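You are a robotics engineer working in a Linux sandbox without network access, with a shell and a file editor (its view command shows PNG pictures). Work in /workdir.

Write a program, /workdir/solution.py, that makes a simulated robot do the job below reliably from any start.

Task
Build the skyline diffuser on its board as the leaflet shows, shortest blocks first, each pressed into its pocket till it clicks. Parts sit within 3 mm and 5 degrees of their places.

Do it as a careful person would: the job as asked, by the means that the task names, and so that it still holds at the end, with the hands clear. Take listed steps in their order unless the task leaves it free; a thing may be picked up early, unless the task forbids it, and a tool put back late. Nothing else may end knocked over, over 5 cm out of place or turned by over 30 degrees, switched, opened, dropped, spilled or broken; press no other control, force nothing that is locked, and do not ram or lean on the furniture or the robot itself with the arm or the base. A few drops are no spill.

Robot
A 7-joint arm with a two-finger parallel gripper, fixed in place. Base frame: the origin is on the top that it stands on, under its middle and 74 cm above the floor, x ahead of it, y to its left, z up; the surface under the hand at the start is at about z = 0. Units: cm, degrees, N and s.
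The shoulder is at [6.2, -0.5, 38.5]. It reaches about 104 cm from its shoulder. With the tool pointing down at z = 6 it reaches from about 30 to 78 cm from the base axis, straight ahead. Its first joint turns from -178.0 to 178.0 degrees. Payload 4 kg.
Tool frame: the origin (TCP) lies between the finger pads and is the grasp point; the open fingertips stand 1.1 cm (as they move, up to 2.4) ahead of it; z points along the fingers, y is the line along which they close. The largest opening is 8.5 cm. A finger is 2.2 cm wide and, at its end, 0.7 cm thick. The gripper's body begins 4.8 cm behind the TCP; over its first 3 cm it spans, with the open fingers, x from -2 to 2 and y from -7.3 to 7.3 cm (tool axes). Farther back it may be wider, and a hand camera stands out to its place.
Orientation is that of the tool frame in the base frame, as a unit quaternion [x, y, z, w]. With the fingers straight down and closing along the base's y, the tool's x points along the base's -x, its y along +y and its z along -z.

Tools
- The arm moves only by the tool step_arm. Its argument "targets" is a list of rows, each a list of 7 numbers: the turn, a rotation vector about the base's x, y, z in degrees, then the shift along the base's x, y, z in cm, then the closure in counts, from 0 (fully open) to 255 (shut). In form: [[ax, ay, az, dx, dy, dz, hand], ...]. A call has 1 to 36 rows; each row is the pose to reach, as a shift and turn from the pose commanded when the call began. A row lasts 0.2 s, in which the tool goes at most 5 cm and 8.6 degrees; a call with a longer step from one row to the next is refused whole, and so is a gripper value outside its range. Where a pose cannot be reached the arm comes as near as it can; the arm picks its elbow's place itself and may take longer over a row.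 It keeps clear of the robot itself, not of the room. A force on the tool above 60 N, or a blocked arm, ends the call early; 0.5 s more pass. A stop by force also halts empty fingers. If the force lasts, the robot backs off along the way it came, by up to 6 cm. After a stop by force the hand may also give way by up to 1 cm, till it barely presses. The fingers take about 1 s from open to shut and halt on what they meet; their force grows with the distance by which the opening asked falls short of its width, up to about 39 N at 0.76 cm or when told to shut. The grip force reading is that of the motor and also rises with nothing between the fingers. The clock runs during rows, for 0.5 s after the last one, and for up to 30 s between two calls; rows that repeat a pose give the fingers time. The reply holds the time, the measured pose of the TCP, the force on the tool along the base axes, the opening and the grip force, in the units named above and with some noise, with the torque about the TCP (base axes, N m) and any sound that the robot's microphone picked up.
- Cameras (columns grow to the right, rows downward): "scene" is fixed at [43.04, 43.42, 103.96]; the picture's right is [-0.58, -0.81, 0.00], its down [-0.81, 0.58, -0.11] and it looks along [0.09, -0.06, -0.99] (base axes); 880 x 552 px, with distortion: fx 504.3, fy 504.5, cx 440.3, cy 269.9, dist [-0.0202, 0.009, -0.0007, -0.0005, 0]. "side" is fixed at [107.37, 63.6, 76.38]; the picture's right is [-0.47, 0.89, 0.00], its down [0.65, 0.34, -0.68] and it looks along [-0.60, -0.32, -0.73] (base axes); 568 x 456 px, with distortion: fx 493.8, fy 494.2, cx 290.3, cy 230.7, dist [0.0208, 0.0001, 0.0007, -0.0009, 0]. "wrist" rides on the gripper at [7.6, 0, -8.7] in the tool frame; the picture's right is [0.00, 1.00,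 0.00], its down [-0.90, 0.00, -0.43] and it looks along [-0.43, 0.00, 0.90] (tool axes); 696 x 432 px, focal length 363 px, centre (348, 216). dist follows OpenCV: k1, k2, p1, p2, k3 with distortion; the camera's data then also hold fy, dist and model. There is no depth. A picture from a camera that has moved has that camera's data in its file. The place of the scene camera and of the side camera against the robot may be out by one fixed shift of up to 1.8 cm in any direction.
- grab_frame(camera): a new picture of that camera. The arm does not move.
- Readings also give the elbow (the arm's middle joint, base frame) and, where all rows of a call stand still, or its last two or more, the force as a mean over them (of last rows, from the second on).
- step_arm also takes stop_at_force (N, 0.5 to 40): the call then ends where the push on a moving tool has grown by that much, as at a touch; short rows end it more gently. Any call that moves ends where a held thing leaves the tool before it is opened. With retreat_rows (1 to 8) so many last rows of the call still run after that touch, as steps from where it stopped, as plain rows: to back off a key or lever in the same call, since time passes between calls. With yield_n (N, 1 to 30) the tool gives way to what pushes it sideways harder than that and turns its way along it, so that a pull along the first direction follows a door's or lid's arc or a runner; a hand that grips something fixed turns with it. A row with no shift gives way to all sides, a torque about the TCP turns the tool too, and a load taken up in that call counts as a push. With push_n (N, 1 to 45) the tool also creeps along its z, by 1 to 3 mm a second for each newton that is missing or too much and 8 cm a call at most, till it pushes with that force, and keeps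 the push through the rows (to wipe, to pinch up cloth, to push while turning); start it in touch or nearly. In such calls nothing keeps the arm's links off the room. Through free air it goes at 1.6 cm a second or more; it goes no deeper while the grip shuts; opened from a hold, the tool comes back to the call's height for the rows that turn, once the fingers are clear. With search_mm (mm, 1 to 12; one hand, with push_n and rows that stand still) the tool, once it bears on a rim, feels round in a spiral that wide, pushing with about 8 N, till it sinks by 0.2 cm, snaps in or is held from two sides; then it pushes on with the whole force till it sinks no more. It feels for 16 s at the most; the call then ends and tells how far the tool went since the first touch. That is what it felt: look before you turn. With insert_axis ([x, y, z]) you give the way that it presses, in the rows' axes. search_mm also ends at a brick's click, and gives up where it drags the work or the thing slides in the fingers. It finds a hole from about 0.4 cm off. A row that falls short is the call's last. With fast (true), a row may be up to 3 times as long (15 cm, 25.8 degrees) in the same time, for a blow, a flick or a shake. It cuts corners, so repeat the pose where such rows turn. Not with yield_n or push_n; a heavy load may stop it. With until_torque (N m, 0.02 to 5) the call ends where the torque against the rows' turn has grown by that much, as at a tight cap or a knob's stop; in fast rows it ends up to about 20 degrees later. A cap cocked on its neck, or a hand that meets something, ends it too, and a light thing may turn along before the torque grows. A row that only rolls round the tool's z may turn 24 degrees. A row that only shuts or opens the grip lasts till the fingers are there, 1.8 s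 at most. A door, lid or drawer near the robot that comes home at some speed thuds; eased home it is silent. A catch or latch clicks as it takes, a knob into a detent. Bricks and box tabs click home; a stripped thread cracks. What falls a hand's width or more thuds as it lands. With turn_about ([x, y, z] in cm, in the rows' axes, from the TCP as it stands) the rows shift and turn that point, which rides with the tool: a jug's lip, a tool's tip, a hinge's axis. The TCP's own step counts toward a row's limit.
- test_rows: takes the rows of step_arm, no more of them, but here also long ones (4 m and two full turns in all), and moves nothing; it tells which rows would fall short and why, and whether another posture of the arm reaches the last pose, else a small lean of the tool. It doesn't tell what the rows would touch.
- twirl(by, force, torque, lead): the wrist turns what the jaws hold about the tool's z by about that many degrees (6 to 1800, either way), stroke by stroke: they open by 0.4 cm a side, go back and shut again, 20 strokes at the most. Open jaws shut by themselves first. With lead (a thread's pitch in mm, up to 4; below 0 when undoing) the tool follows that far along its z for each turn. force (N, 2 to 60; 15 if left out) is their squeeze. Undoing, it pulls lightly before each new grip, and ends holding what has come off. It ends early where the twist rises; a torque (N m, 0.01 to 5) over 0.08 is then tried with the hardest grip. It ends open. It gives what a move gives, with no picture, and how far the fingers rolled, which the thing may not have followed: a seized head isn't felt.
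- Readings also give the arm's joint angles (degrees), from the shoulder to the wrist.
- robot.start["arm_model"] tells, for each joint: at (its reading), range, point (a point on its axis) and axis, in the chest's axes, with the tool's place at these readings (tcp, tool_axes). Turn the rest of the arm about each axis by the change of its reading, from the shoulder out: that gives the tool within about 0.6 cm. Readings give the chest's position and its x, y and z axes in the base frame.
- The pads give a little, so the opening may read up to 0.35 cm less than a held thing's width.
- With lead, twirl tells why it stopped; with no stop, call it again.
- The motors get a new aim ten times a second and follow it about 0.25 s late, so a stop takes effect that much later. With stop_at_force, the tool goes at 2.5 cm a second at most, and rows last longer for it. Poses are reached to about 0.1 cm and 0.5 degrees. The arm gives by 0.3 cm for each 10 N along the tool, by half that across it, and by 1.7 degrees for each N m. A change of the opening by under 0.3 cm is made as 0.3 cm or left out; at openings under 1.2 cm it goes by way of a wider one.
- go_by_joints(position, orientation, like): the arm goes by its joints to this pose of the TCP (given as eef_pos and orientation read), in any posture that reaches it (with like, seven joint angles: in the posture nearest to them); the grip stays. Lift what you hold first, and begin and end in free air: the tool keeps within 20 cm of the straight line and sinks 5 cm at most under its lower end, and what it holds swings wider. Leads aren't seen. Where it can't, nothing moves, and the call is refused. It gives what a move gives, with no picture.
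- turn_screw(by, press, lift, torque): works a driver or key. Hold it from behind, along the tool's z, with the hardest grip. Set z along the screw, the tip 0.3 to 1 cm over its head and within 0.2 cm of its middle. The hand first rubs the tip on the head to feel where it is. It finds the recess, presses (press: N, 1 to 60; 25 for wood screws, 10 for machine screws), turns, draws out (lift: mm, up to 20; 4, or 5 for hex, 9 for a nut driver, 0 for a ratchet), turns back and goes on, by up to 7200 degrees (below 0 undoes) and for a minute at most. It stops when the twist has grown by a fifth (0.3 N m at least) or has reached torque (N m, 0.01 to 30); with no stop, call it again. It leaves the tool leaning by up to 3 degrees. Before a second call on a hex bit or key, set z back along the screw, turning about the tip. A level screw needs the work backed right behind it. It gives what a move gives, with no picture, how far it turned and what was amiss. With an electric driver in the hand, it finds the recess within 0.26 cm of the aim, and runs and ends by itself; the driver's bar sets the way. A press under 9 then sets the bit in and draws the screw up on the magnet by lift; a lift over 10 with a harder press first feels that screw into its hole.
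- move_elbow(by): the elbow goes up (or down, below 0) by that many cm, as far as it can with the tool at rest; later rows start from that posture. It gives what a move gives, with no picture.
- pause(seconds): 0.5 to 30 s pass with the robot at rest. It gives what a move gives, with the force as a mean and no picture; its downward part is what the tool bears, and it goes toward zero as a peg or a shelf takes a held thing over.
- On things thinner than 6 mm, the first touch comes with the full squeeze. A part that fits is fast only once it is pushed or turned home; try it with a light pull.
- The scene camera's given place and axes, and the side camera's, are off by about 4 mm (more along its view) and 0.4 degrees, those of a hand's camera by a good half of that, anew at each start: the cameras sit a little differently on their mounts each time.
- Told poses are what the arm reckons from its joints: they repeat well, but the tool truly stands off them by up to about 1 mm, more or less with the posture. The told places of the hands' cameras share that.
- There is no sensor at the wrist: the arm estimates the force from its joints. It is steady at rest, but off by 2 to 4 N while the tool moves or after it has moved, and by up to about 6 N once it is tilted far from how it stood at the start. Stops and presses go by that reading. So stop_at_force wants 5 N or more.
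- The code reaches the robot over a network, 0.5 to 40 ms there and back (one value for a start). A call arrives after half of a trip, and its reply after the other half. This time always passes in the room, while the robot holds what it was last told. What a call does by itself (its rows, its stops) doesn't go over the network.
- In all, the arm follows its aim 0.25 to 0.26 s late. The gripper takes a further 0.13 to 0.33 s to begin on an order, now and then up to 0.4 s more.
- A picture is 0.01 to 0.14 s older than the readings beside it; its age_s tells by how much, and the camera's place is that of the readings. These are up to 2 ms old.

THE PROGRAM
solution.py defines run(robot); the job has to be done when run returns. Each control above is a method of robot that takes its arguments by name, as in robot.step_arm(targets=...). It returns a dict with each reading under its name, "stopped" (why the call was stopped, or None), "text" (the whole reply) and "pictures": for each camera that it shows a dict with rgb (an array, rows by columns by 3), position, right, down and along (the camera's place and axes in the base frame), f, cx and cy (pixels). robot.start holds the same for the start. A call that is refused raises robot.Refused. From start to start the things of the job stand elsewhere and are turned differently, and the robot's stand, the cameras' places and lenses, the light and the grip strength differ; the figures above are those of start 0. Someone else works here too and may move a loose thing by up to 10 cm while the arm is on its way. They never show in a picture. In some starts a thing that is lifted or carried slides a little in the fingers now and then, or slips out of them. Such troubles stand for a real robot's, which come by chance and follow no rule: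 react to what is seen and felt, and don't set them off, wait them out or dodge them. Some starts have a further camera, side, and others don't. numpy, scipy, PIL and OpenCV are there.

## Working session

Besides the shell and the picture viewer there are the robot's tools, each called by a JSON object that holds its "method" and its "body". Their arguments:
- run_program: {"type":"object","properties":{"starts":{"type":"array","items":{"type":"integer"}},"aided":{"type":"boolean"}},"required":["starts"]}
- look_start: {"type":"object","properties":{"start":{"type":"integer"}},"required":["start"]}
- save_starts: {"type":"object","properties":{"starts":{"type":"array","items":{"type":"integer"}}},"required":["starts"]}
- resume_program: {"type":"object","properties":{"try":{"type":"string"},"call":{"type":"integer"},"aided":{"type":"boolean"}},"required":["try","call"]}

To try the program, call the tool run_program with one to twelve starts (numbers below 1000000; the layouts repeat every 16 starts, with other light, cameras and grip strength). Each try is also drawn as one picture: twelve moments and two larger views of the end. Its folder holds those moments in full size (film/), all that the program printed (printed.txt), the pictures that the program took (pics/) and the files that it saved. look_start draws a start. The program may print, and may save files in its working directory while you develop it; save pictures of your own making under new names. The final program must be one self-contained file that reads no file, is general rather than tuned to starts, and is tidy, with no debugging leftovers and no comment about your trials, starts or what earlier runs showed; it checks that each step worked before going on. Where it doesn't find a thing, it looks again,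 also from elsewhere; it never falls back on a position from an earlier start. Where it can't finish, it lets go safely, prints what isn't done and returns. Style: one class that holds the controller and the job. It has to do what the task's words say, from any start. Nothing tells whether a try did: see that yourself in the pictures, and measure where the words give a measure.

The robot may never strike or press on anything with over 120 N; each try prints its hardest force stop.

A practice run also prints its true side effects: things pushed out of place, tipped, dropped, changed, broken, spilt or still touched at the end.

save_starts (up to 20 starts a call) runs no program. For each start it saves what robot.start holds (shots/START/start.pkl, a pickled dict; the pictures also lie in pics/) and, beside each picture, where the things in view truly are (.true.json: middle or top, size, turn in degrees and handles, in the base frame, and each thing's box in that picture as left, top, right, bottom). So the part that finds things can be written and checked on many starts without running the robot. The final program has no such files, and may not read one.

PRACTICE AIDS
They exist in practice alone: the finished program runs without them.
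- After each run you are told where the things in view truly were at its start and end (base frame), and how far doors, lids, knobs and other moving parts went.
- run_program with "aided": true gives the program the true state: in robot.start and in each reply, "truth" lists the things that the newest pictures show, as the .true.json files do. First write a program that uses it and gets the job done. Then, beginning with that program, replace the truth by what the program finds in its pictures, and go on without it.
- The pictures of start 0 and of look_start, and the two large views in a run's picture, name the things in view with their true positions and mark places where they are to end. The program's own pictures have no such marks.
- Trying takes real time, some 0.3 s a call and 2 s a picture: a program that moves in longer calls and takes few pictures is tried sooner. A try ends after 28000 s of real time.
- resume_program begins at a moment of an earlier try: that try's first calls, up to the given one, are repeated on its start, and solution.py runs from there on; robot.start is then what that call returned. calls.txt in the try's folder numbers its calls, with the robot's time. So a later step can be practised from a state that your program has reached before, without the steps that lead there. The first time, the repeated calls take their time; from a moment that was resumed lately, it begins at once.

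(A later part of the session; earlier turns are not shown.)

```bash
cd /workdir && grep -n -E "DRAG|Looking|INSPECT|NO CLICK" runs/019_start70023/full.txt runs/019_start80001/full.txt runs/019_start80006/full.txt; echo; grep -n -E "DRAG|Looking|INSPECT|NO CLICK|STOCK|Not|not" runs/018_start70023/full.txt; cat src/1_head.py
```

```text
runs/019_start70023/full.txt:172:Looking again: the black block slipped out of the fingers.
runs/019_start70023/full.txt:180:Looking again: the black block slipped out of the fingers.
runs/019_start80001/full.txt:6:Looking again: the yellow block or a neighbour is not where it was.
runs/019_start80001/full.txt:140:Looking again: the black block slipped out of the fingers.
runs/019_start80001/full.txt:157:Looking again: the black block slipped out of the fingers.
runs/019_start80006/full.txt:6:Looking again: the yellow block or a neighbour is not where it was.
runs/019_start80006/full.txt:80:Looking again: the teal block or a neighbour is not where it was.
runs/019_start80006/full.txt:118:Looking again: the red block slipped out of the fingers.

3:STOCK 15 views 6 cpu 8 [('b', [26.2, -29.8, 1.9], 0.0), ('r', [51.7, -46.6, 1.9], -0.0), ('t', [13.0, -21.0, 1.9], 0.0), ('t', [16.4, -39.9, 1.9], 0.0)] t 43.9
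38:Looking again: the yellow block or a neighbour is not where it was.
39:INSPECT black [ 35.27 -30.8    6.97] 0 146
40:STOCK 15 views 7 cpu 6 [('b', [26.2, -29.8, 1.9], 0.0), ('r', [51.7, -46.6, 1.9], -0.0), ('t', [13.0, -21.0, 1.9], 0.0), ('t', [16.4, -39.9, 1.9], 0.0)] t 270.2
77:Looking again: there is no free way for the arm.
78:INSPECT teal [ 11.87 -26.26   8.62] 0 310
79:INSPECT red [ 46.64 -40.13   7.85] 0 319
80:STOCK 15 views 9 cpu 5 [('b', [26.3, -29.8, 1.9], 0.0), ('t', [13.0, -21.0, 1.9], 0.0), ('r', [51.7, -46.6, 1.9], 0.0)] t 602.1
102:Looking again: the teal block or a neighbour is not where it was.
103:STOCK 15 views 4 cpu 3 [('b', [26.3, -29.9, 2.0], 0.0), ('r', [51.7, -46.6, 1.9], -0.0), ('t', [10.1, -15.5, 6.0], -1.0)] t 732.3
106:Looking again: the hand can't get at the teal block.
107:INSPECT teal [ 15.66 -20.21  13.19] 1 419
108:INSPECT teal [ 11.48 -16.02   3.86] 1 434
109:INSPECT teal [ 11.31 -15.85  10.15] 1 449
110:INSPECT teal [ 69.17 -68.88   2.68] 1 465
111:STOCK 14 views 22 cpu 35 [('b', [26.2, -29.8, 1.9], 0.0), ('r', [51.7, -46.6, 1.9], -0.0)] t 910.7
112:Looking again: no teal block is to be seen.
113:INSPECT teal [ 12.98 -18.79   8.78] 1 488
114:INSPECT black [ 34.66 -30.75   7.48] 0 497
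115:INSPECT teal [ 11.58 -15.84   2.69] 1 512
116:INSPECT teal [ 68.81 -68.33   2.35] 1 527
117:STOCK 14 views 22 cpu 30 [('b', [26.3, -29.8, 1.9], 0.0), ('r', [51.7, -46.6, 1.9], -0.0)] t 1090.2
118:Looking again: no teal block is to be seen.
119:INSPECT teal [ 15.3  -21.04  14.18] 1 557
120:INSPECT teal [ 11.36 -16.14   3.85] 1 572
121:INSPECT teal [ 11.33 -16.17  10.32] 1 587
122:INSPECT teal [ 69.18 -68.87   2.67] 1 602
123:STOCK 14 views 22 cpu 31 [('b', [26.2, -29.8, 1.9], 0.0), ('r', [51.7, -46.6, 1.9], -0.0)] t 1263.6
124:Looking again: no teal block is to be seen.
125:INSPECT teal [ 11.7  -18.04   3.78] 1 625
126:INSPECT teal [ 11.26 -15.82   9.63] 1 640
127:INSPECT teal [ 54.94 -65.2   17.  ] 1 655
128:INSPECT teal [ 69.2  -68.85   2.67] 1 671
129:STOCK 14 views 22 cpu 30 [('b', [26.2, -29.8, 1.9], 0.0), ('r', [51.7, -46.6, 1.9], -0.0)] t 1439.3
130:Looking again: no teal block is to be seen.
131:INSPECT teal [ 15.67 -20.22  13.18] 1 694
132:INSPECT teal [ 11.61 -16.15   4.27] 1 709
133:INSPECT teal [ 11.13 -15.68  11.02] 1 724
134:INSPECT teal [ 69.21 -68.86   2.68] 1 740
135:STOCK 14 views 22 cpu 28 [('b', [26.2, -29.8, 1.9], 0.0), ('r', [51.7, -46.6, 1.9], -0.0)] t 1611.6
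136:Looking again: no teal block is to be seen.
137:INSPECT teal [ 13.8  -19.72  10.71] 1 763
138:INSPECT black [ 35.23 -32.28   7.22] 0 772
139:INSPECT teal [ 11.39 -16.23   3.79] 1 787
140:INSPECT teal [ 68.8  -68.31   2.35] 1 802
141:STOCK 14 views 22 cpu 24 [('b', [26.3, -29.8, 1.9], 0.0), ('r', [51.7, -46.6, 1.9], -0.0)] t 1784.7
142:Looking again: no teal block is to be seen.
143:INSPECT teal [ 15.03 -20.97  13.53] 1 833
144:INSPECT teal [ 11.27 -16.25   3.86] 1 848
145:INSPECT teal [ 11.07 -16.05  10.36] 1 863
146:INSPECT teal [ 69.15 -68.92   2.68] 1 879
147:STOCK 14 views 22 cpu 28 [('b', [26.2, -29.8, 1.9], -0.0), ('r', [51.7, -46.6, 1.9], -0.0)] t 1956.6
148:Looking again: no teal block is to be seen.
149:INSPECT teal [ 15.67 -20.22  13.2 ] 1 902
150:INSPECT teal [ 11.49 -16.14   4.37] 1 917
151:INSPECT teal [ 11.14 -15.67  11.04] 1 932
152:INSPECT teal [ 69.19 -68.87   2.69] 1 948
153:STOCK 14 views 22 cpu 27 [('b', [26.2, -29.8, 1.9], 0.0), ('r', [51.7, -46.6, 1.9], -0.0)] t 2128.0
154:Looking again: no teal block is to be seen.
155:INSPECT teal [ 12.24 -17.38   6.04] 1 971
156:INSPECT black [ 33.67 -31.12   7.12] 0 980
157:INSPECT teal [  7.31 -15.52   2.44] 1 996
158:INSPECT teal [ 68.4  -68.24   2.42] 1 1011
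159:STOCK 14 views 22 cpu 25 [('b', [26.2, -29.8, 1.9], 0.0), ('r', [51.7, -46.6, 1.9], -0.0)] t 2300.6
160:Looking again: no teal block is to be seen.
161:INSPECT teal [ 15.01 -20.96  13.55] 1 1041
162:INSPECT black [ 36.56 -33.28   7.31] 0 1050
163:INSPECT teal [ 11.54 -16.17   3.97] 1 1065
164:INSPECT teal [ 11.2  -16.04  10.39] 1 1080
165:STOCK 14 views 22 cpu 28 [('b', [26.2, -29.8, 1.9], 0.0), ('r', [51.7, -46.6, 1.9], -0.0)] t 2475.5
166:Looking again: no teal block is to be seen.
167:Not done: no block has clicked home in row 1, column 1; row 1, column 3; row 2, column 1; row 2, column 2; row 2, column 4; row 3, column 1; row 3, column 3; row 4, column 2; row 4, column 4.
"""Builds the skyline diffuser: every block goes into the pocket that the leaflet's map gives it.

The wrist camera is calibrated on the board. Board, leaflet and blocks are found by their colours
and then fitted by their edges. Grips and ways are planned against a box model of hand and table.
Units are cm, degrees and N; a pose is a 4x4 matrix, and a box is a pair (pose, half sizes).
"""
import itertools
from types import SimpleNamespace as Record

import cv2
import numpy as np
from numpy.linalg import inv, norm
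from scipy.optimize import linear_sum_assignment
from scipy.spatial import ConvexHull
from scipy.spatial.transform import Rotation

# The kit. A block's frame lies under the middle of its foot; the board's has y away from the label.
HEIGHT = {"yellow": 3.5, "teal": 6.0, "red": 8.5, "black": 11.0}
COUNT = {"yellow": 4, "teal": 3, "red": 4, "black": 4}
HALF, FOOT_HALF, FOOT = 1.9, 1.62, 1.1
BOARD_X, BOARD_Y, BOARD_TOP = 9.4, 10.2, 4.4
POCKET_HALF, POCKET_LIP, POCKET_FLOOR = 1.69, 4.2, 3.3
POCKETS = {(row, col): (4.0 * col - 6.0, 6.8 - 4.0 * row)
           for row in range(4) for col in range(4) if (row, col) != (1, 2)}
EASED = 0.007  # a block's eased edges make it look farther off than it is, by this share
LABEL_X, LABEL_Y = (-7.0, 7.0), (-9.6, -8.0)
SHEET_HALF, SHEET_LENGTH, SHEET_LEAN = 21.1, 30.7, 60.0
MAP_MIDDLE, MAP_SCALE = (12.75, 6.6), 0.515

# The robot.
DOWN = np.diag([-1.0, 1.0, -1.0, 1.0])
PLATE_X, PLATE_Y, PLATE_Z = (-10.0, 11.9), (-13.5, 22.0), (6.5, 10.3)  # it overhangs the stand's foot
JOINT_LOW = np.array([-170.0, 2.0, -170.0, 14.0, -160.0, -110.0, -160.0])
JOINT_HIGH = np.array([170.0, 115.0, 170.0, 141.0, 160.0, 110.0, 160.0])
FULL_GAP, WIDE_GAP, NARROW_GAP, GRIP_GAP = 8.5, 5.4, 4.6, 2 * HALF
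GUARD_FORCE = 9.0
GIVE_OUT, GIVE_UP = 0.015, 0.056  # cm by which the arm gives for each N from below
AGILITY = 0.05  # the least singular value of the Jacobian that the arm should keep
RIM = 8.0  # a load keeps this far inside the known part of the table where it can
PATIENCE = 36
REGRIP = 3.0  # what a further grip costs; a lean of 40 degrees costs 1
DEAD_END = 40.0  # what it costs to put a block down where no way on is known
ALONG_PADS = np.array([1, 0, 1, 0, 1, 0])  # the shifts and turns of a block that shutting the fingers leaves alone

# How far a fitted pose may be expected to change: three shifts and three turns.
ON_TABLE = np.array([1.0, 1.0, 0.03, 0.05, 0.05, 10.0])
IN_HAND = np.array([0.6, 0.08, 0.6, 0.02, 6.0, 0.02])
ACROSS_PADS = np.array([0.6, 0.08, 0.6, 0.02, 0.02, 0.02])
ANY_WAY = np.array([1.0, 1.0, 1.0, 10.0, 10.0, 10.0])
ON_MOUNT = np.array([0.3, 0.3, 0.6, 0.4, 0.4, 0.4])


def turn(axis, degrees):
    angle = np.radians(np.asarray(degrees, float))
    i, j = {"x": (1, 2), "y": (2, 0), "z": (0, 1)}[axis]
    pose = np.tile(np.eye(4), angle.shape + (1, 1))
    pose[..., i, i] = pose[..., j, j] = np.cos(angle)
    pose[..., j, i], pose[..., i, j] = np.sin(angle), -np.sin(angle)
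    return pose


QUARTERS = turn("z", np.arange(0, 360, 90))


def shift(x, y, z):
    offset = np.stack(np.broadcast_arrays(x, y, z), -1)
    pose = np.tile(np.eye(4), offset.shape[:-1] + (1, 1))
    pose[..., :3, 3] = offset
    return pose


def twist(change):
    """The pose for three shifts and a rotation vector."""
    pose = shift(change[..., 0], change[..., 1], change[..., 2])
    pose[..., :3, :3] = Rotation.from_rotvec(change[..., 3:], degrees=True).as_matrix()
    return pose


def difference(start, end):
    """Shift and rotation vector from one pose to another, in the base's axes."""
    rotation = Rotation.from_matrix(end[:3, :3] @ start[:3, :3].T)
    return end[:3, 3] - start[:3, 3], rotation.as_rotvec(degrees=True)


def carry(pose, points):
    return np.asarray(points, float) @ np.swapaxes(pose[..., :3, :3], -1, -2) + pose[..., None, :3, 3]


def grid(*axes):
    return np.array(list(itertools.product(*axes)), float)


def ramp(value, width):
    return np.clip(0.5 + value / width, 0, 1)


def box(frame, xs, ys, zs):
    ends = np.array([xs, ys, zs], float)
    return frame @ shift(*ends.mean(1)), np.abs(ends[:, 1] - ends[:, 0]) / 2


def grown(boxes, margin):
    return [(pose, half + margin) for pose, half in boxes]


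def corners(solid):
    return carry(solid[0], grid(*[(-1, 1)] * 3) * solid[1])


def distance_to(points, boxes):
    """Distances from points (..., 3) to boxes, as (..., box)."""
    poses, halves = map(np.array, zip(*boxes))
    axes = poses[:, :3, :3].transpose(1, 0, 2).reshape(3, -1)
    origins = np.einsum("ki,kij->kj", poses[:, :3, 3], poses[:, :3, :3])
    local = (points @ axes).reshape(points.shape[:-1] + (len(poses), 3)) - origins
    return norm(np.maximum(np.abs(local) - halves, 0), axis=-1)


def clearance(frames, parts, obstacles, enough=1.0):
    """For each frame, the least gap between its boxes and the obstacles (by separating axes)."""
    part_poses, part_halves = map(np.array, zip(*parts))
    poses, halves = map(np.array, zip(*obstacles))
    least = np.full(len(frames), float(enough))
    for first in range(0, len(frames), 500):
        placed = frames[first:first + 500, None] @ part_poses
        apart = distance_to(placed[..., :3, 3], obstacles) - norm(part_halves, axis=1)[:, None]
        n, m, k = np.nonzero(apart < enough)
        relative = inv(poses)[k] @ placed[n, m]
        own = relative[:, :3, :3].transpose(0, 2, 1)
        other = np.broadcast_to(np.eye(3), own.shape)
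        axes = np.concatenate([other, own, np.cross(other[:, :, None], own[:, None]).reshape(-1, 9, 3)], 1)
        length = norm(axes, axis=2)
        gaps = (np.abs(axes @ relative[:, :3, 3:]) - np.abs(axes) @ halves[k][:, :, None]
                - np.abs(axes @ relative[:, :3, :3]) @ part_halves[m][:, :, None])[..., 0]
        gaps = np.where(length > 1e-3, gaps / np.maximum(length, 1e-3), -np.inf)
        np.minimum.at(least, first + n, gaps.max(1))
    return least


def hidden(eye, points, boxes):
    """Which points the boxes hide from the eye."""
    poses, halves = map(np.array, zip(*boxes))
    start = carry(inv(poses), [eye])
    ray = carry(inv(poses), points) - start
    ray[np.abs(ray) < 1e-9] = 1e-9
    low, high = (-halves[:, None] - start) / ray, (halves[:, None] - start) / ray
    enter, leave = np.minimum(low, high).max(2), np.maximum(low, high).min(2)
    return ((enter < leave) & (enter < 1) & (leave > 0)).any(0)


def sample(image, pixels):
    """Image values at pixels (rows, columns, 2); zero outside."""
    pixels = np.clip(pixels, -9999, 9999).astype(np.float32)
    return np.concatenate([cv2.remap(image, pixels[i:i + 30000], None, cv2.INTER_LINEAR)
                           for i in range(0, len(pixels), 30000)])


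def edges_of(solid, paint, spacing=0.35):
    """Points along a box's edges, with each edge's direction and its faces' normals, scaled by their widths."""
    pose, half = solid
    axes, found = pose[:3, :3].T, []
    flat = half[2] == 0
    for i, j, k in ((0, 1, 2), (1, 0, 2)) + (() if flat else ((2, 0, 1),)):
        steps = np.linspace(0.35 - half[i], half[i] - 0.35, max(2, int(2 * half[i] / spacing)))
        for a, b in itertools.product((-1, 1), (1,) if flat else (-1, 1)):
            points = pose[:3, 3] + steps[:, None] * axes[i] + a * half[j] * axes[j] + b * half[k] * axes[k]
            found.append(Record(points=points, along=axes[i], middle=pose[:3, 3], paint=paint,
                                faces=np.array([-2 * half[j] * axes[k] if flat else 2 * a * half[k] * axes[j],
                                                2 * b * half[j] * axes[k]])))
    return found


def patch(paint, points, weight, normal=(0, 0, 1)):
    """Surface points that speak for a pose (against it, with a weight below 0) where they show a paint."""
    return Record(paint=paint, points=points, weights=np.full(len(points), weight / len(points)),
                  normals=np.tile(np.array(normal, float), (len(points), 1)))
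```

View /workdir/runs/019_start70023/film.png

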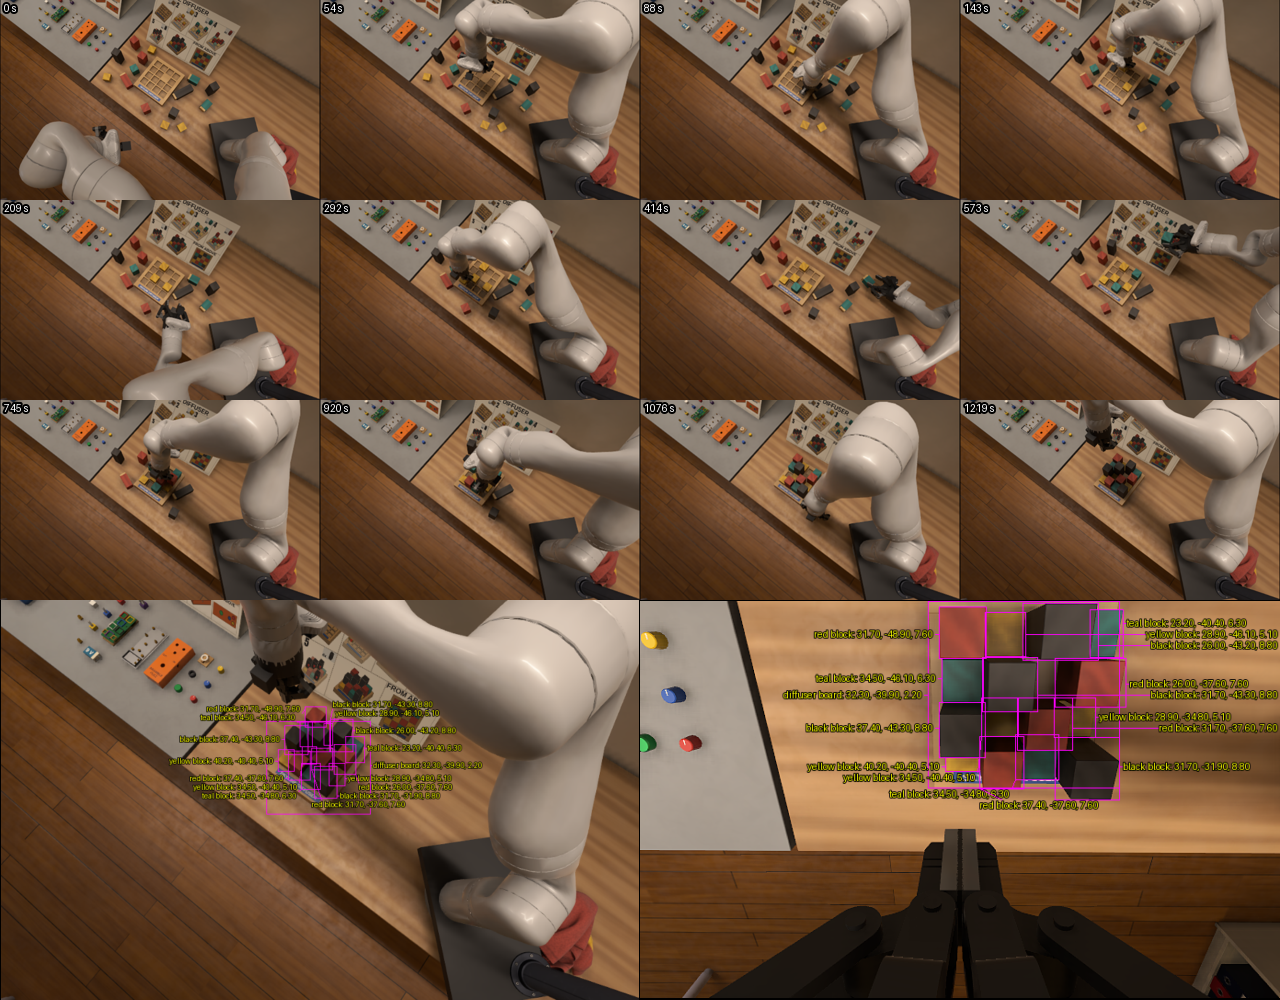

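```bash
cd /workdir && cat src/2_robot.py
```

```text
class DiffuserBuilder:
    """The robot's controller and the job. A step that goes wrong raises RuntimeError and is planned anew."""

    def __init__(self, robot):
        self.robot = robot
        self.troubles = (RuntimeError, ValueError, robot.Refused)
        self.reading = robot.start
        self.closure = 0
        self.clicked = False
        self.random = np.random.default_rng(0)
        arm = robot.start["arm_model"]
        points = np.array(arm["point"] + [arm["tcp"]]) + robot.start["chest position"]
        self.shoulder = np.array([*points[0, :2], points[1, 2]])
        self.links = norm(points[[3, 5, 7]] - points[[1, 3, 5]], axis=1)
        self.lens = inv(self.tool) @ self.camera_pose(robot.start["pictures"]["wrist"])
        self.mount = np.eye(4)
        self.wood = None
        self.board = self.sheet = self.held = self.grip = None
        self.blocks = []
        self.colours = {}
        self.table_points = [(0.0, 0.0)]
        self.attempted, self.failed_poses = None, []
        self.doubtful, self.jammed, self.shaken = [], [], set()

    # ---------------------------------------------------------------- the arm and the hand

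    @property
    def tool(self):
        pose = shift(*self.reading["eef_pos"])
        pose[:3, :3] = Rotation.from_quat(self.reading["orientation"]).as_matrix()
        return pose

    @property
    def joints(self):
        return np.array(self.reading["joint angles"])

    def bearing(self, point):
        return np.degrees(np.arctan2(point[..., 1] - self.shoulder[1], point[..., 0] - self.shoulder[0]))

    def chain(self, joints):
        """For each posture, the frames of the seven joints; the last lies at the TCP."""
        frames = [shift(*self.shoulder) @ turn("z", joints[:, 0])]
        for i, link in enumerate(self.links):
            frames.append(frames[-1] @ turn("y", joints[:, 2 * i + 1]))
            frames.append(frames[-1] @ shift(0, 0, link) @ turn("z", -joints[:, 2 * i + 2]))
        return np.stack(frames, 1)

    def forward(self, joints):
        return self.chain(joints)[:, -1] @ turn("z", 180)

    def jacobian(self, joints):
        """How the tool shifts, in metres, and turns for a radian about each joint's axis."""
        frames = self.chain(joints)
        axes = np.where(np.arange(7)[:, None] % 2, frames[..., :3, 1], frames[..., :3, 2])
        levers = (frames[:, -1:, :3, 3] - frames[..., :3, 3]) / 100
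        return np.concatenate([np.cross(axes, levers), axes], 2).transpose(0, 2, 1)

    def agility(self, joints):
        return np.linalg.svd(self.jacobian(joints), compute_uv=False)[:, -1]

    def inverse(self, poses, near=None):
        """Joint angles with the elbow up, and whether they lie well within the arm's limits."""
        upper, fore, hand = self.links
        wrist = poses[:, :3, 3] - hand * poses[:, :3, 2]
        out, up = norm((wrist - self.shoulder)[:, :2], axis=1), wrist[:, 2] - self.shoulder[2]
        bend = np.arccos(np.clip((out ** 2 + up ** 2 - upper ** 2 - fore ** 2) / (2 * upper * fore), -1, 1))
        lean = np.degrees(np.arctan2(out, up) - np.arctan2(fore * np.sin(bend), upper + fore * np.cos(bend)))
        swing, bend = self.bearing(wrist), np.degrees(bend)
        rest = turn("y", -lean - bend) @ turn("z", -swing) @ poses @ turn("z", 180)
        pitch = np.degrees(np.arccos(np.clip(rest[:, 2, 2], -1, 1)))
        roll = np.where(pitch < 3, 0, np.degrees(np.arctan2(rest[:, 1, 2], rest[:, 0, 2])))
        pitch = np.where(pitch < 3, np.degrees(rest[:, 0, 2]), pitch)
        spin = np.degrees(np.arctan2(rest[:, 1, 0] - rest[:, 0, 1], rest[:, 0, 0] + rest[:, 1, 1])) - roll
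        both = np.array([[swing, lean, 0 * lean, bend, flip - roll, sign * pitch, flip - spin]
                         for flip, sign in ((0, 1), (180, -1))]).transpose(0, 2, 1)
        both = (both + 180) % 360 - 180
        fits = ((both >= JOINT_LOW) & (both <= JOINT_HIGH)).all(2)
        if near is None:
            pick = np.argmin(np.abs(both[..., 4]) + 0.5 * np.abs(both[..., 6]) + 1000 * ~fits, axis=0)
        else:
            pick = np.argmin(np.abs(both - near).sum(2), axis=0)
        every = np.arange(len(poses))
        return both[pick, every], fits[pick, every]

    @staticmethod
    def fingertip(gap):
        """How far the fingertips stand ahead of the TCP; they swing forward as they close."""
        return np.sqrt(5.75 ** 2 - (gap / 2 - 0.57) ** 2) - 3.3

    def finger_boxes(self, gap):
        half, tip = gap / 2, self.fingertip(gap)
        parts = [(1.1, half, half + 0.75, tip - 3.75, tip),
                 (1.0, half, half + 1.45, tip - 3.75, tip - 0.6),
                 (1.4, half, half + 2.4, tip - 5.0, tip - 3.6),
                 (1.4, half, half + 3.5, tip - 7.0, tip - 4.2),
                 (2.0, half, half + 1.4, -8.5, tip - 5.2),
                 (1.4, 3.0, max(7.1, half + 3.3), -9.8, tip - 7.0)]
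        boxes = [box(np.eye(4), (-x, x), (side * y0, side * y1), (z0, z1))
                 for x, y0, y1, z0, z1 in parts for side in (-1, 1)]
        return boxes + [box(np.eye(4), (-2.0, 2.0), (-4.3, 4.3), (-10.5, -4.8))]

    def hand_boxes(self, gap):
        """Fingers, then the gripper's body, the box at its back, both cameras and the wrist."""
        parts = [((-3.8, 3.8), 3.8, (-27.0, -10.3)), ((-5.6, -3.2), 1.9, (-12.5, -8.4)),
                 ((3.8, 10.3), 1.6, (-13.0, -8.2)), ((3.8, 8.2), 4.9, (-17.4, -14.0)),
                 ((-5.5, 5.5), 5.5, (-36.5, -26.0))]
        return self.finger_boxes(gap) + grown([box(np.eye(4), xs, (-y, y), zs) for xs, y, zs in parts], 0.3)

    def take_reading(self, reply):
        self.reading = reply
        heard = str(reply.get("heard", ""))
        self.clicked |= "snap" in heard
        if "pop" in heard:
            self.shaken = set(POCKETS)
        if self.held:
            self.held.pose = self.tool @ inv(self.grip)
            if reply["finger_gap"] < GRIP_GAP - 0.6 or "left the" in (reply["stopped"] or ""):
                colour, self.held = self.held.colour, None
                self.blocks = [block for block in self.blocks if block.state != "held"]
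                raise RuntimeError(f"the {colour} block slipped out of the fingers")

    def step(self, rows, **options):
        targets = [[*map(float, row), self.closure] for row in rows]
        self.take_reading(self.robot.step_arm(targets=targets, **options))

    def move(self, goal, guard=None):
        """Moves the tool in a straight line. Returns False if it met something on the way."""
        offset, rotation = difference(self.tool, goal)
        count = int(np.clip(np.ceil(max(norm(offset) / (0.5 if guard else 2.5), norm(rotation) / 5)), 1, 35))
        rows = [np.r_[rotation, offset] * min(1, i / count) for i in range(1, count + 2)]
        self.step(rows, **({"stop_at_force": guard} if guard else {}))
        offset, rotation = difference(self.tool, goal)
        return not self.reading["stopped"] and norm(offset) < 0.5 and norm(rotation) < 2

    def reach(self, goal, guard=GUARD_FORCE):
        if not self.move(goal, guard):
            raise RuntimeError(f"the hand stopped short of its goal: {self.reading['stopped']}")

    def settle(self, goal):
        """Takes out what a move has left of the way to the goal."""
        for _ in range(2):
            offset, rotation = difference(self.tool, goal)
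            if norm(offset) > 0.05 or norm(rotation) > 0.2:
                self.move(goal)

    def rise(self, by):
        """Goes straight up, as far as the arm reaches."""
        steps = shift(0, 0, np.linspace(0, by, 9)) @ self.tool
        bends = self.inverse(steps)[0][:, 3]
        self.move(steps[max(1, np.argmin(np.r_[bends[1:] > 8, False]))])

    def press(self, force):
        """Presses straight down with about that force, by aiming past the touch by what the arm gives, and lets off."""
        start = self.tool[:3, 3]
        stroke = -force * turn("z", self.bearing(start))[:3, :3] @ (GIVE_OUT, 0, GIVE_UP)
        self.step([np.r_[0, 0, 0, stroke * min(1, i / 7)] for i in range(1, 11)])
        if not self.reading["stopped"]:
            back = self.tool[:3, 3] - start - stroke
            self.step([np.r_[0, 0, 0, back * min(1, i / 3)] for i in range(1, 5)])

    def set_gap(self, gap):
        self.closure = 255 if gap == 0 else int(np.clip(round((8.52 - gap) / 0.0334), 0, 255))
        self.step(np.zeros((3, 6)))

    def follow(self, postures):
        """Goes from posture to posture by the joints or, where the arm declines that, in short straight moves."""
        for posture, pose in zip(postures, self.forward(postures)):
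            try:
                orientation = Rotation.from_matrix(pose[:3, :3]).as_quat()
                self.take_reading(self.robot.go_by_joints(position=pose[:3, 3].tolist(),
                                                          orientation=orientation.tolist(), like=posture.tolist()))
            except self.robot.Refused:
                for between in self.forward(np.linspace(self.joints, posture, 4))[1:]:
                    self.reach(between, guard=None)
            if self.reading["stopped"]:
                raise RuntimeError(f"the arm was stopped on its way: {self.reading['stopped']}")

    def ways(self, start, end, count):
        """Lists of so many postures from start to end. Few keep the TCP on a line and lead the wrist round its
        singularity; many make a random detour."""
        ends = self.forward(np.array([start, end]))[:, :3, 3]
        half = start[5] / (start[5] - end[5]) if start[5] * end[5] < 0 else 0.5
        middle = start + half * (end - start)
        detours = grid([0], [0], [0], [0], np.array([0, -0.5, -1]) * middle[4], [0, 25, -25], [0])
        if count > 5:
            detours = self.random.normal(size=(60, 7)) * np.outer(np.linspace(0.3, 1, 60), (40, 25, 0, 30, 60, 50, 0))
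        for detour in detours if count > 2 else detours[:1]:
            knots = np.c_[[start, middle + detour, end], [ends[0], ends[0] + half * (ends[1] - ends[0]), ends[1]]]
            knots = np.array([np.interp(np.linspace(0, 2, count), range(3), column) for column in knots.T]).T
            postures, line = knots[:, :7], knots[:, 7:]
            for _ in range(6 if 2 < count <= 5 else 0):
                miss = (line - self.forward(postures)[:, :3, 3]) / 100
                steps = np.linalg.pinv(self.jacobian(postures)[:, :3, [0, 1, 3]], 0.1) @ miss[..., None]
                postures[:, [0, 1, 3]] += np.clip(np.degrees(steps[..., 0]), -12, 12)
            if (postures[1:] > JOINT_LOW - 4).all() and (postures[1:] < JOINT_HIGH + 4).all():
                yield postures

    def is_free(self, postures, parts, obstacles, leeway):
        """Whether the arm can pass through these postures with the tool near straight lines and its parts clear,
        and with a load that goes toward the table's rim by no more than the leeway."""
        path = np.linspace(postures[:-1], postures[1:], 25, axis=1).reshape(-1, 7)
        poses, agility = self.forward(path), self.agility(path)
        points = poses[:, :3, 3].reshape(-1, 25, 3)
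        stray = points - np.linspace(points[:, 0], points[:, -1], 25, axis=1)
        if (norm(stray, axis=2).max() > 8 or stray[..., 2].min() < -3.5
                or agility.min() < min(AGILITY, agility[0], agility[-1]) - 0.002):
            return False
        if self.held:
            inland = self.inland(poses[:, :3, 3])
            if inland.min() < min(RIM, inland[0], inland[-1]) - leeway:
                return False
        room = clearance(poses, parts, self.room_boxes())
        return room.min() > min(room[0], room[-1]) - 0.2 and clearance(poses, parts, obstacles).min() > 0.9

    def plan_way(self, goal, posture):
        """How far to lift the tool and the goal so as to pass over all that may stand on the table, and the way."""
        parts = self.moving_boxes()
        obstacles = self.kit_boxes() + [box(np.eye(4), (-200, 200), (-200, 200), (0, max(HEIGHT.values())))]
        ends = np.array([self.tool, goal])
        lowest = np.array([min(corners((end @ pose, half))[:, 2].min() for pose, half in parts) for end in ends])
        for count, highest, leeway in ((2, 18, 2), (3, 19, 2), (5, 28, 2), (7, 42, 2), (7, 42, 8), (7, 42, 40)):
            for level in np.arange(12.5, highest, 1.5 if count == 2 else 3):
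                lifts = np.maximum(level - lowest, 0)
                lifted = shift(0, 0, lifts) @ ends
                joints, fits = self.inverse(lifted, np.array([self.joints, posture]))
                start = joints[0] if lifts[0] > 0.3 else self.joints
                if fits[1] and start[3] > 8 and clearance(lifted, parts, obstacles).min() > 0.9:
                    for postures in self.ways(start, joints[1], count):
                        if self.is_free(postures, parts, obstacles, leeway):
                            return lifts, postures[1:]
        raise RuntimeError("there is no free way for the arm")

    def lift(self, by):
        """Lifts the hand. Near the table's rim, a load goes up on a slant toward the board if there is room."""
        inward = (self.board.pose - self.tool)[:2, 3]
        for slant in (0.8, 0.4) if self.held and self.inland(self.tool[:3, 3]) < RIM else ():
            way = np.r_[inward * min(slant * by / norm(inward), 0.5), by]
            path = shift(*np.linspace(0, way, 13)[1:].T) @ self.tool
            joints, fits = self.inverse(path, self.joints)
            if (fits.all() and self.agility(joints).min() > AGILITY
                    and clearance(path, self.moving_boxes(), self.obstacles()).min() > 0.9):
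                return self.reach(path[-1], guard=None)
        self.reach(shift(0, 0, by) @ self.tool, guard=None)

    def travel(self, goal):
        """Goes up, across and to the goal or straight above it."""
        posture = self.inverse(goal[None])[0][0]
        for _ in range(3):
            lifts, postures = self.plan_way(goal, posture)
            if lifts[0] <= 0.3:
                break
            self.lift(lifts[0])
        self.follow(postures)
        self.move(shift(0, 0, lifts[1]) @ goal)

    # ---------------------------------------------------------------- the model of the table

    def seat(self, cell):
        return self.board.pose @ shift(*POCKETS[cell], POCKET_FLOOR)

    def in_state(self, *states):
        return [block for block in self.blocks if block.state in states]

    def neighbours(self, cell):
        return [block for block in self.in_state("set", "seated") if np.abs(np.subtract(block.cell, cell)).max() == 1]

    def set_board(self, pose):
        self.board.pose = pose
        for block in self.in_state("set", "seated"):
            block.pose = self.seat(block.cell)

    @staticmethod
    def block_boxes(colour, pose):
        """The painted body and the bare foot."""
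        return [box(pose, (-HALF, HALF), (-HALF, HALF), (FOOT, HEIGHT[colour])),
                box(pose, (-FOOT_HALF, FOOT_HALF), (-FOOT_HALF, FOOT_HALF), (0, FOOT))]

    def board_box(self, top=BOARD_TOP):
        return box(self.board.pose, (-BOARD_X, BOARD_X), (-BOARD_Y, BOARD_Y), (0, top))

    def sheet_box(self):
        return box(self.sheet.pose @ turn("x", SHEET_LEAN), (-SHEET_HALF, SHEET_HALF), (0, SHEET_LENGTH), (-6, 0))

    def wall_boxes(self):
        """All that lies behind the leaflet, where a wall may run at a slight angle to it."""
        depth = SHEET_LENGTH * np.cos(np.radians(SHEET_LEAN)) + 3
        return [box(self.sheet.pose @ turn("z", angle), (-90, 90), (depth, depth + 60), (0, 150)) for angle in (-6, 6)]

    def room_boxes(self, for_hand=True):
        """The robot's stand, the leaflet and the wall. A block may lie under the plate, but the hand keeps out."""
        stand = [box(np.eye(4), PLATE_X, PLATE_Y, (0, PLATE_Z[1]) if for_hand else PLATE_Z),
                 box(shift(*self.shoulder[:2], 0), (-7, 7), (-7, 7), (0, 48))]
        return stand + grown([self.sheet_box()], 0.8) + self.wall_boxes() if self.sheet else stand

    def inland(self, points):
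        """How far points lie inside the part of the table on which things have been seen to stand."""
        sides = ConvexHull(np.r_[self.table_points, corners(self.sheet_box())[:, :2]]).equations
        return -(points[..., :2] @ sides[:, :2].T + sides[:, 2]).max(-1)

    def boxes_of(self, states, without, margin):
        return [part for block in self.in_state(*states) if not any(block is other for other in without)
                for part in grown(self.block_boxes(block.colour, block.pose), margin)]

    def loose_boxes(self, *without):
        return self.boxes_of(["loose"], without, 0.25)

    def load_boxes(self, tool):
        """The held block, if there is one, with the tool at that pose."""
        return self.block_boxes(self.held.colour, tool @ inv(self.grip)) if self.held else []

    def moving_boxes(self):
        return self.hand_boxes(self.reading["finger_gap"]) + self.load_boxes(np.eye(4))

    def kit_boxes(self, *without):
        table = [box(np.eye(4), (-200, 200), (-200, 200), (-20, 0.2))] + grown([self.board_box()], 0.15)
        return table + self.loose_boxes(*without) + self.boxes_of(["set", "seated"], without, 0.12)

    def obstacles(self, *without):
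        return self.room_boxes() + self.kit_boxes(*without)
```

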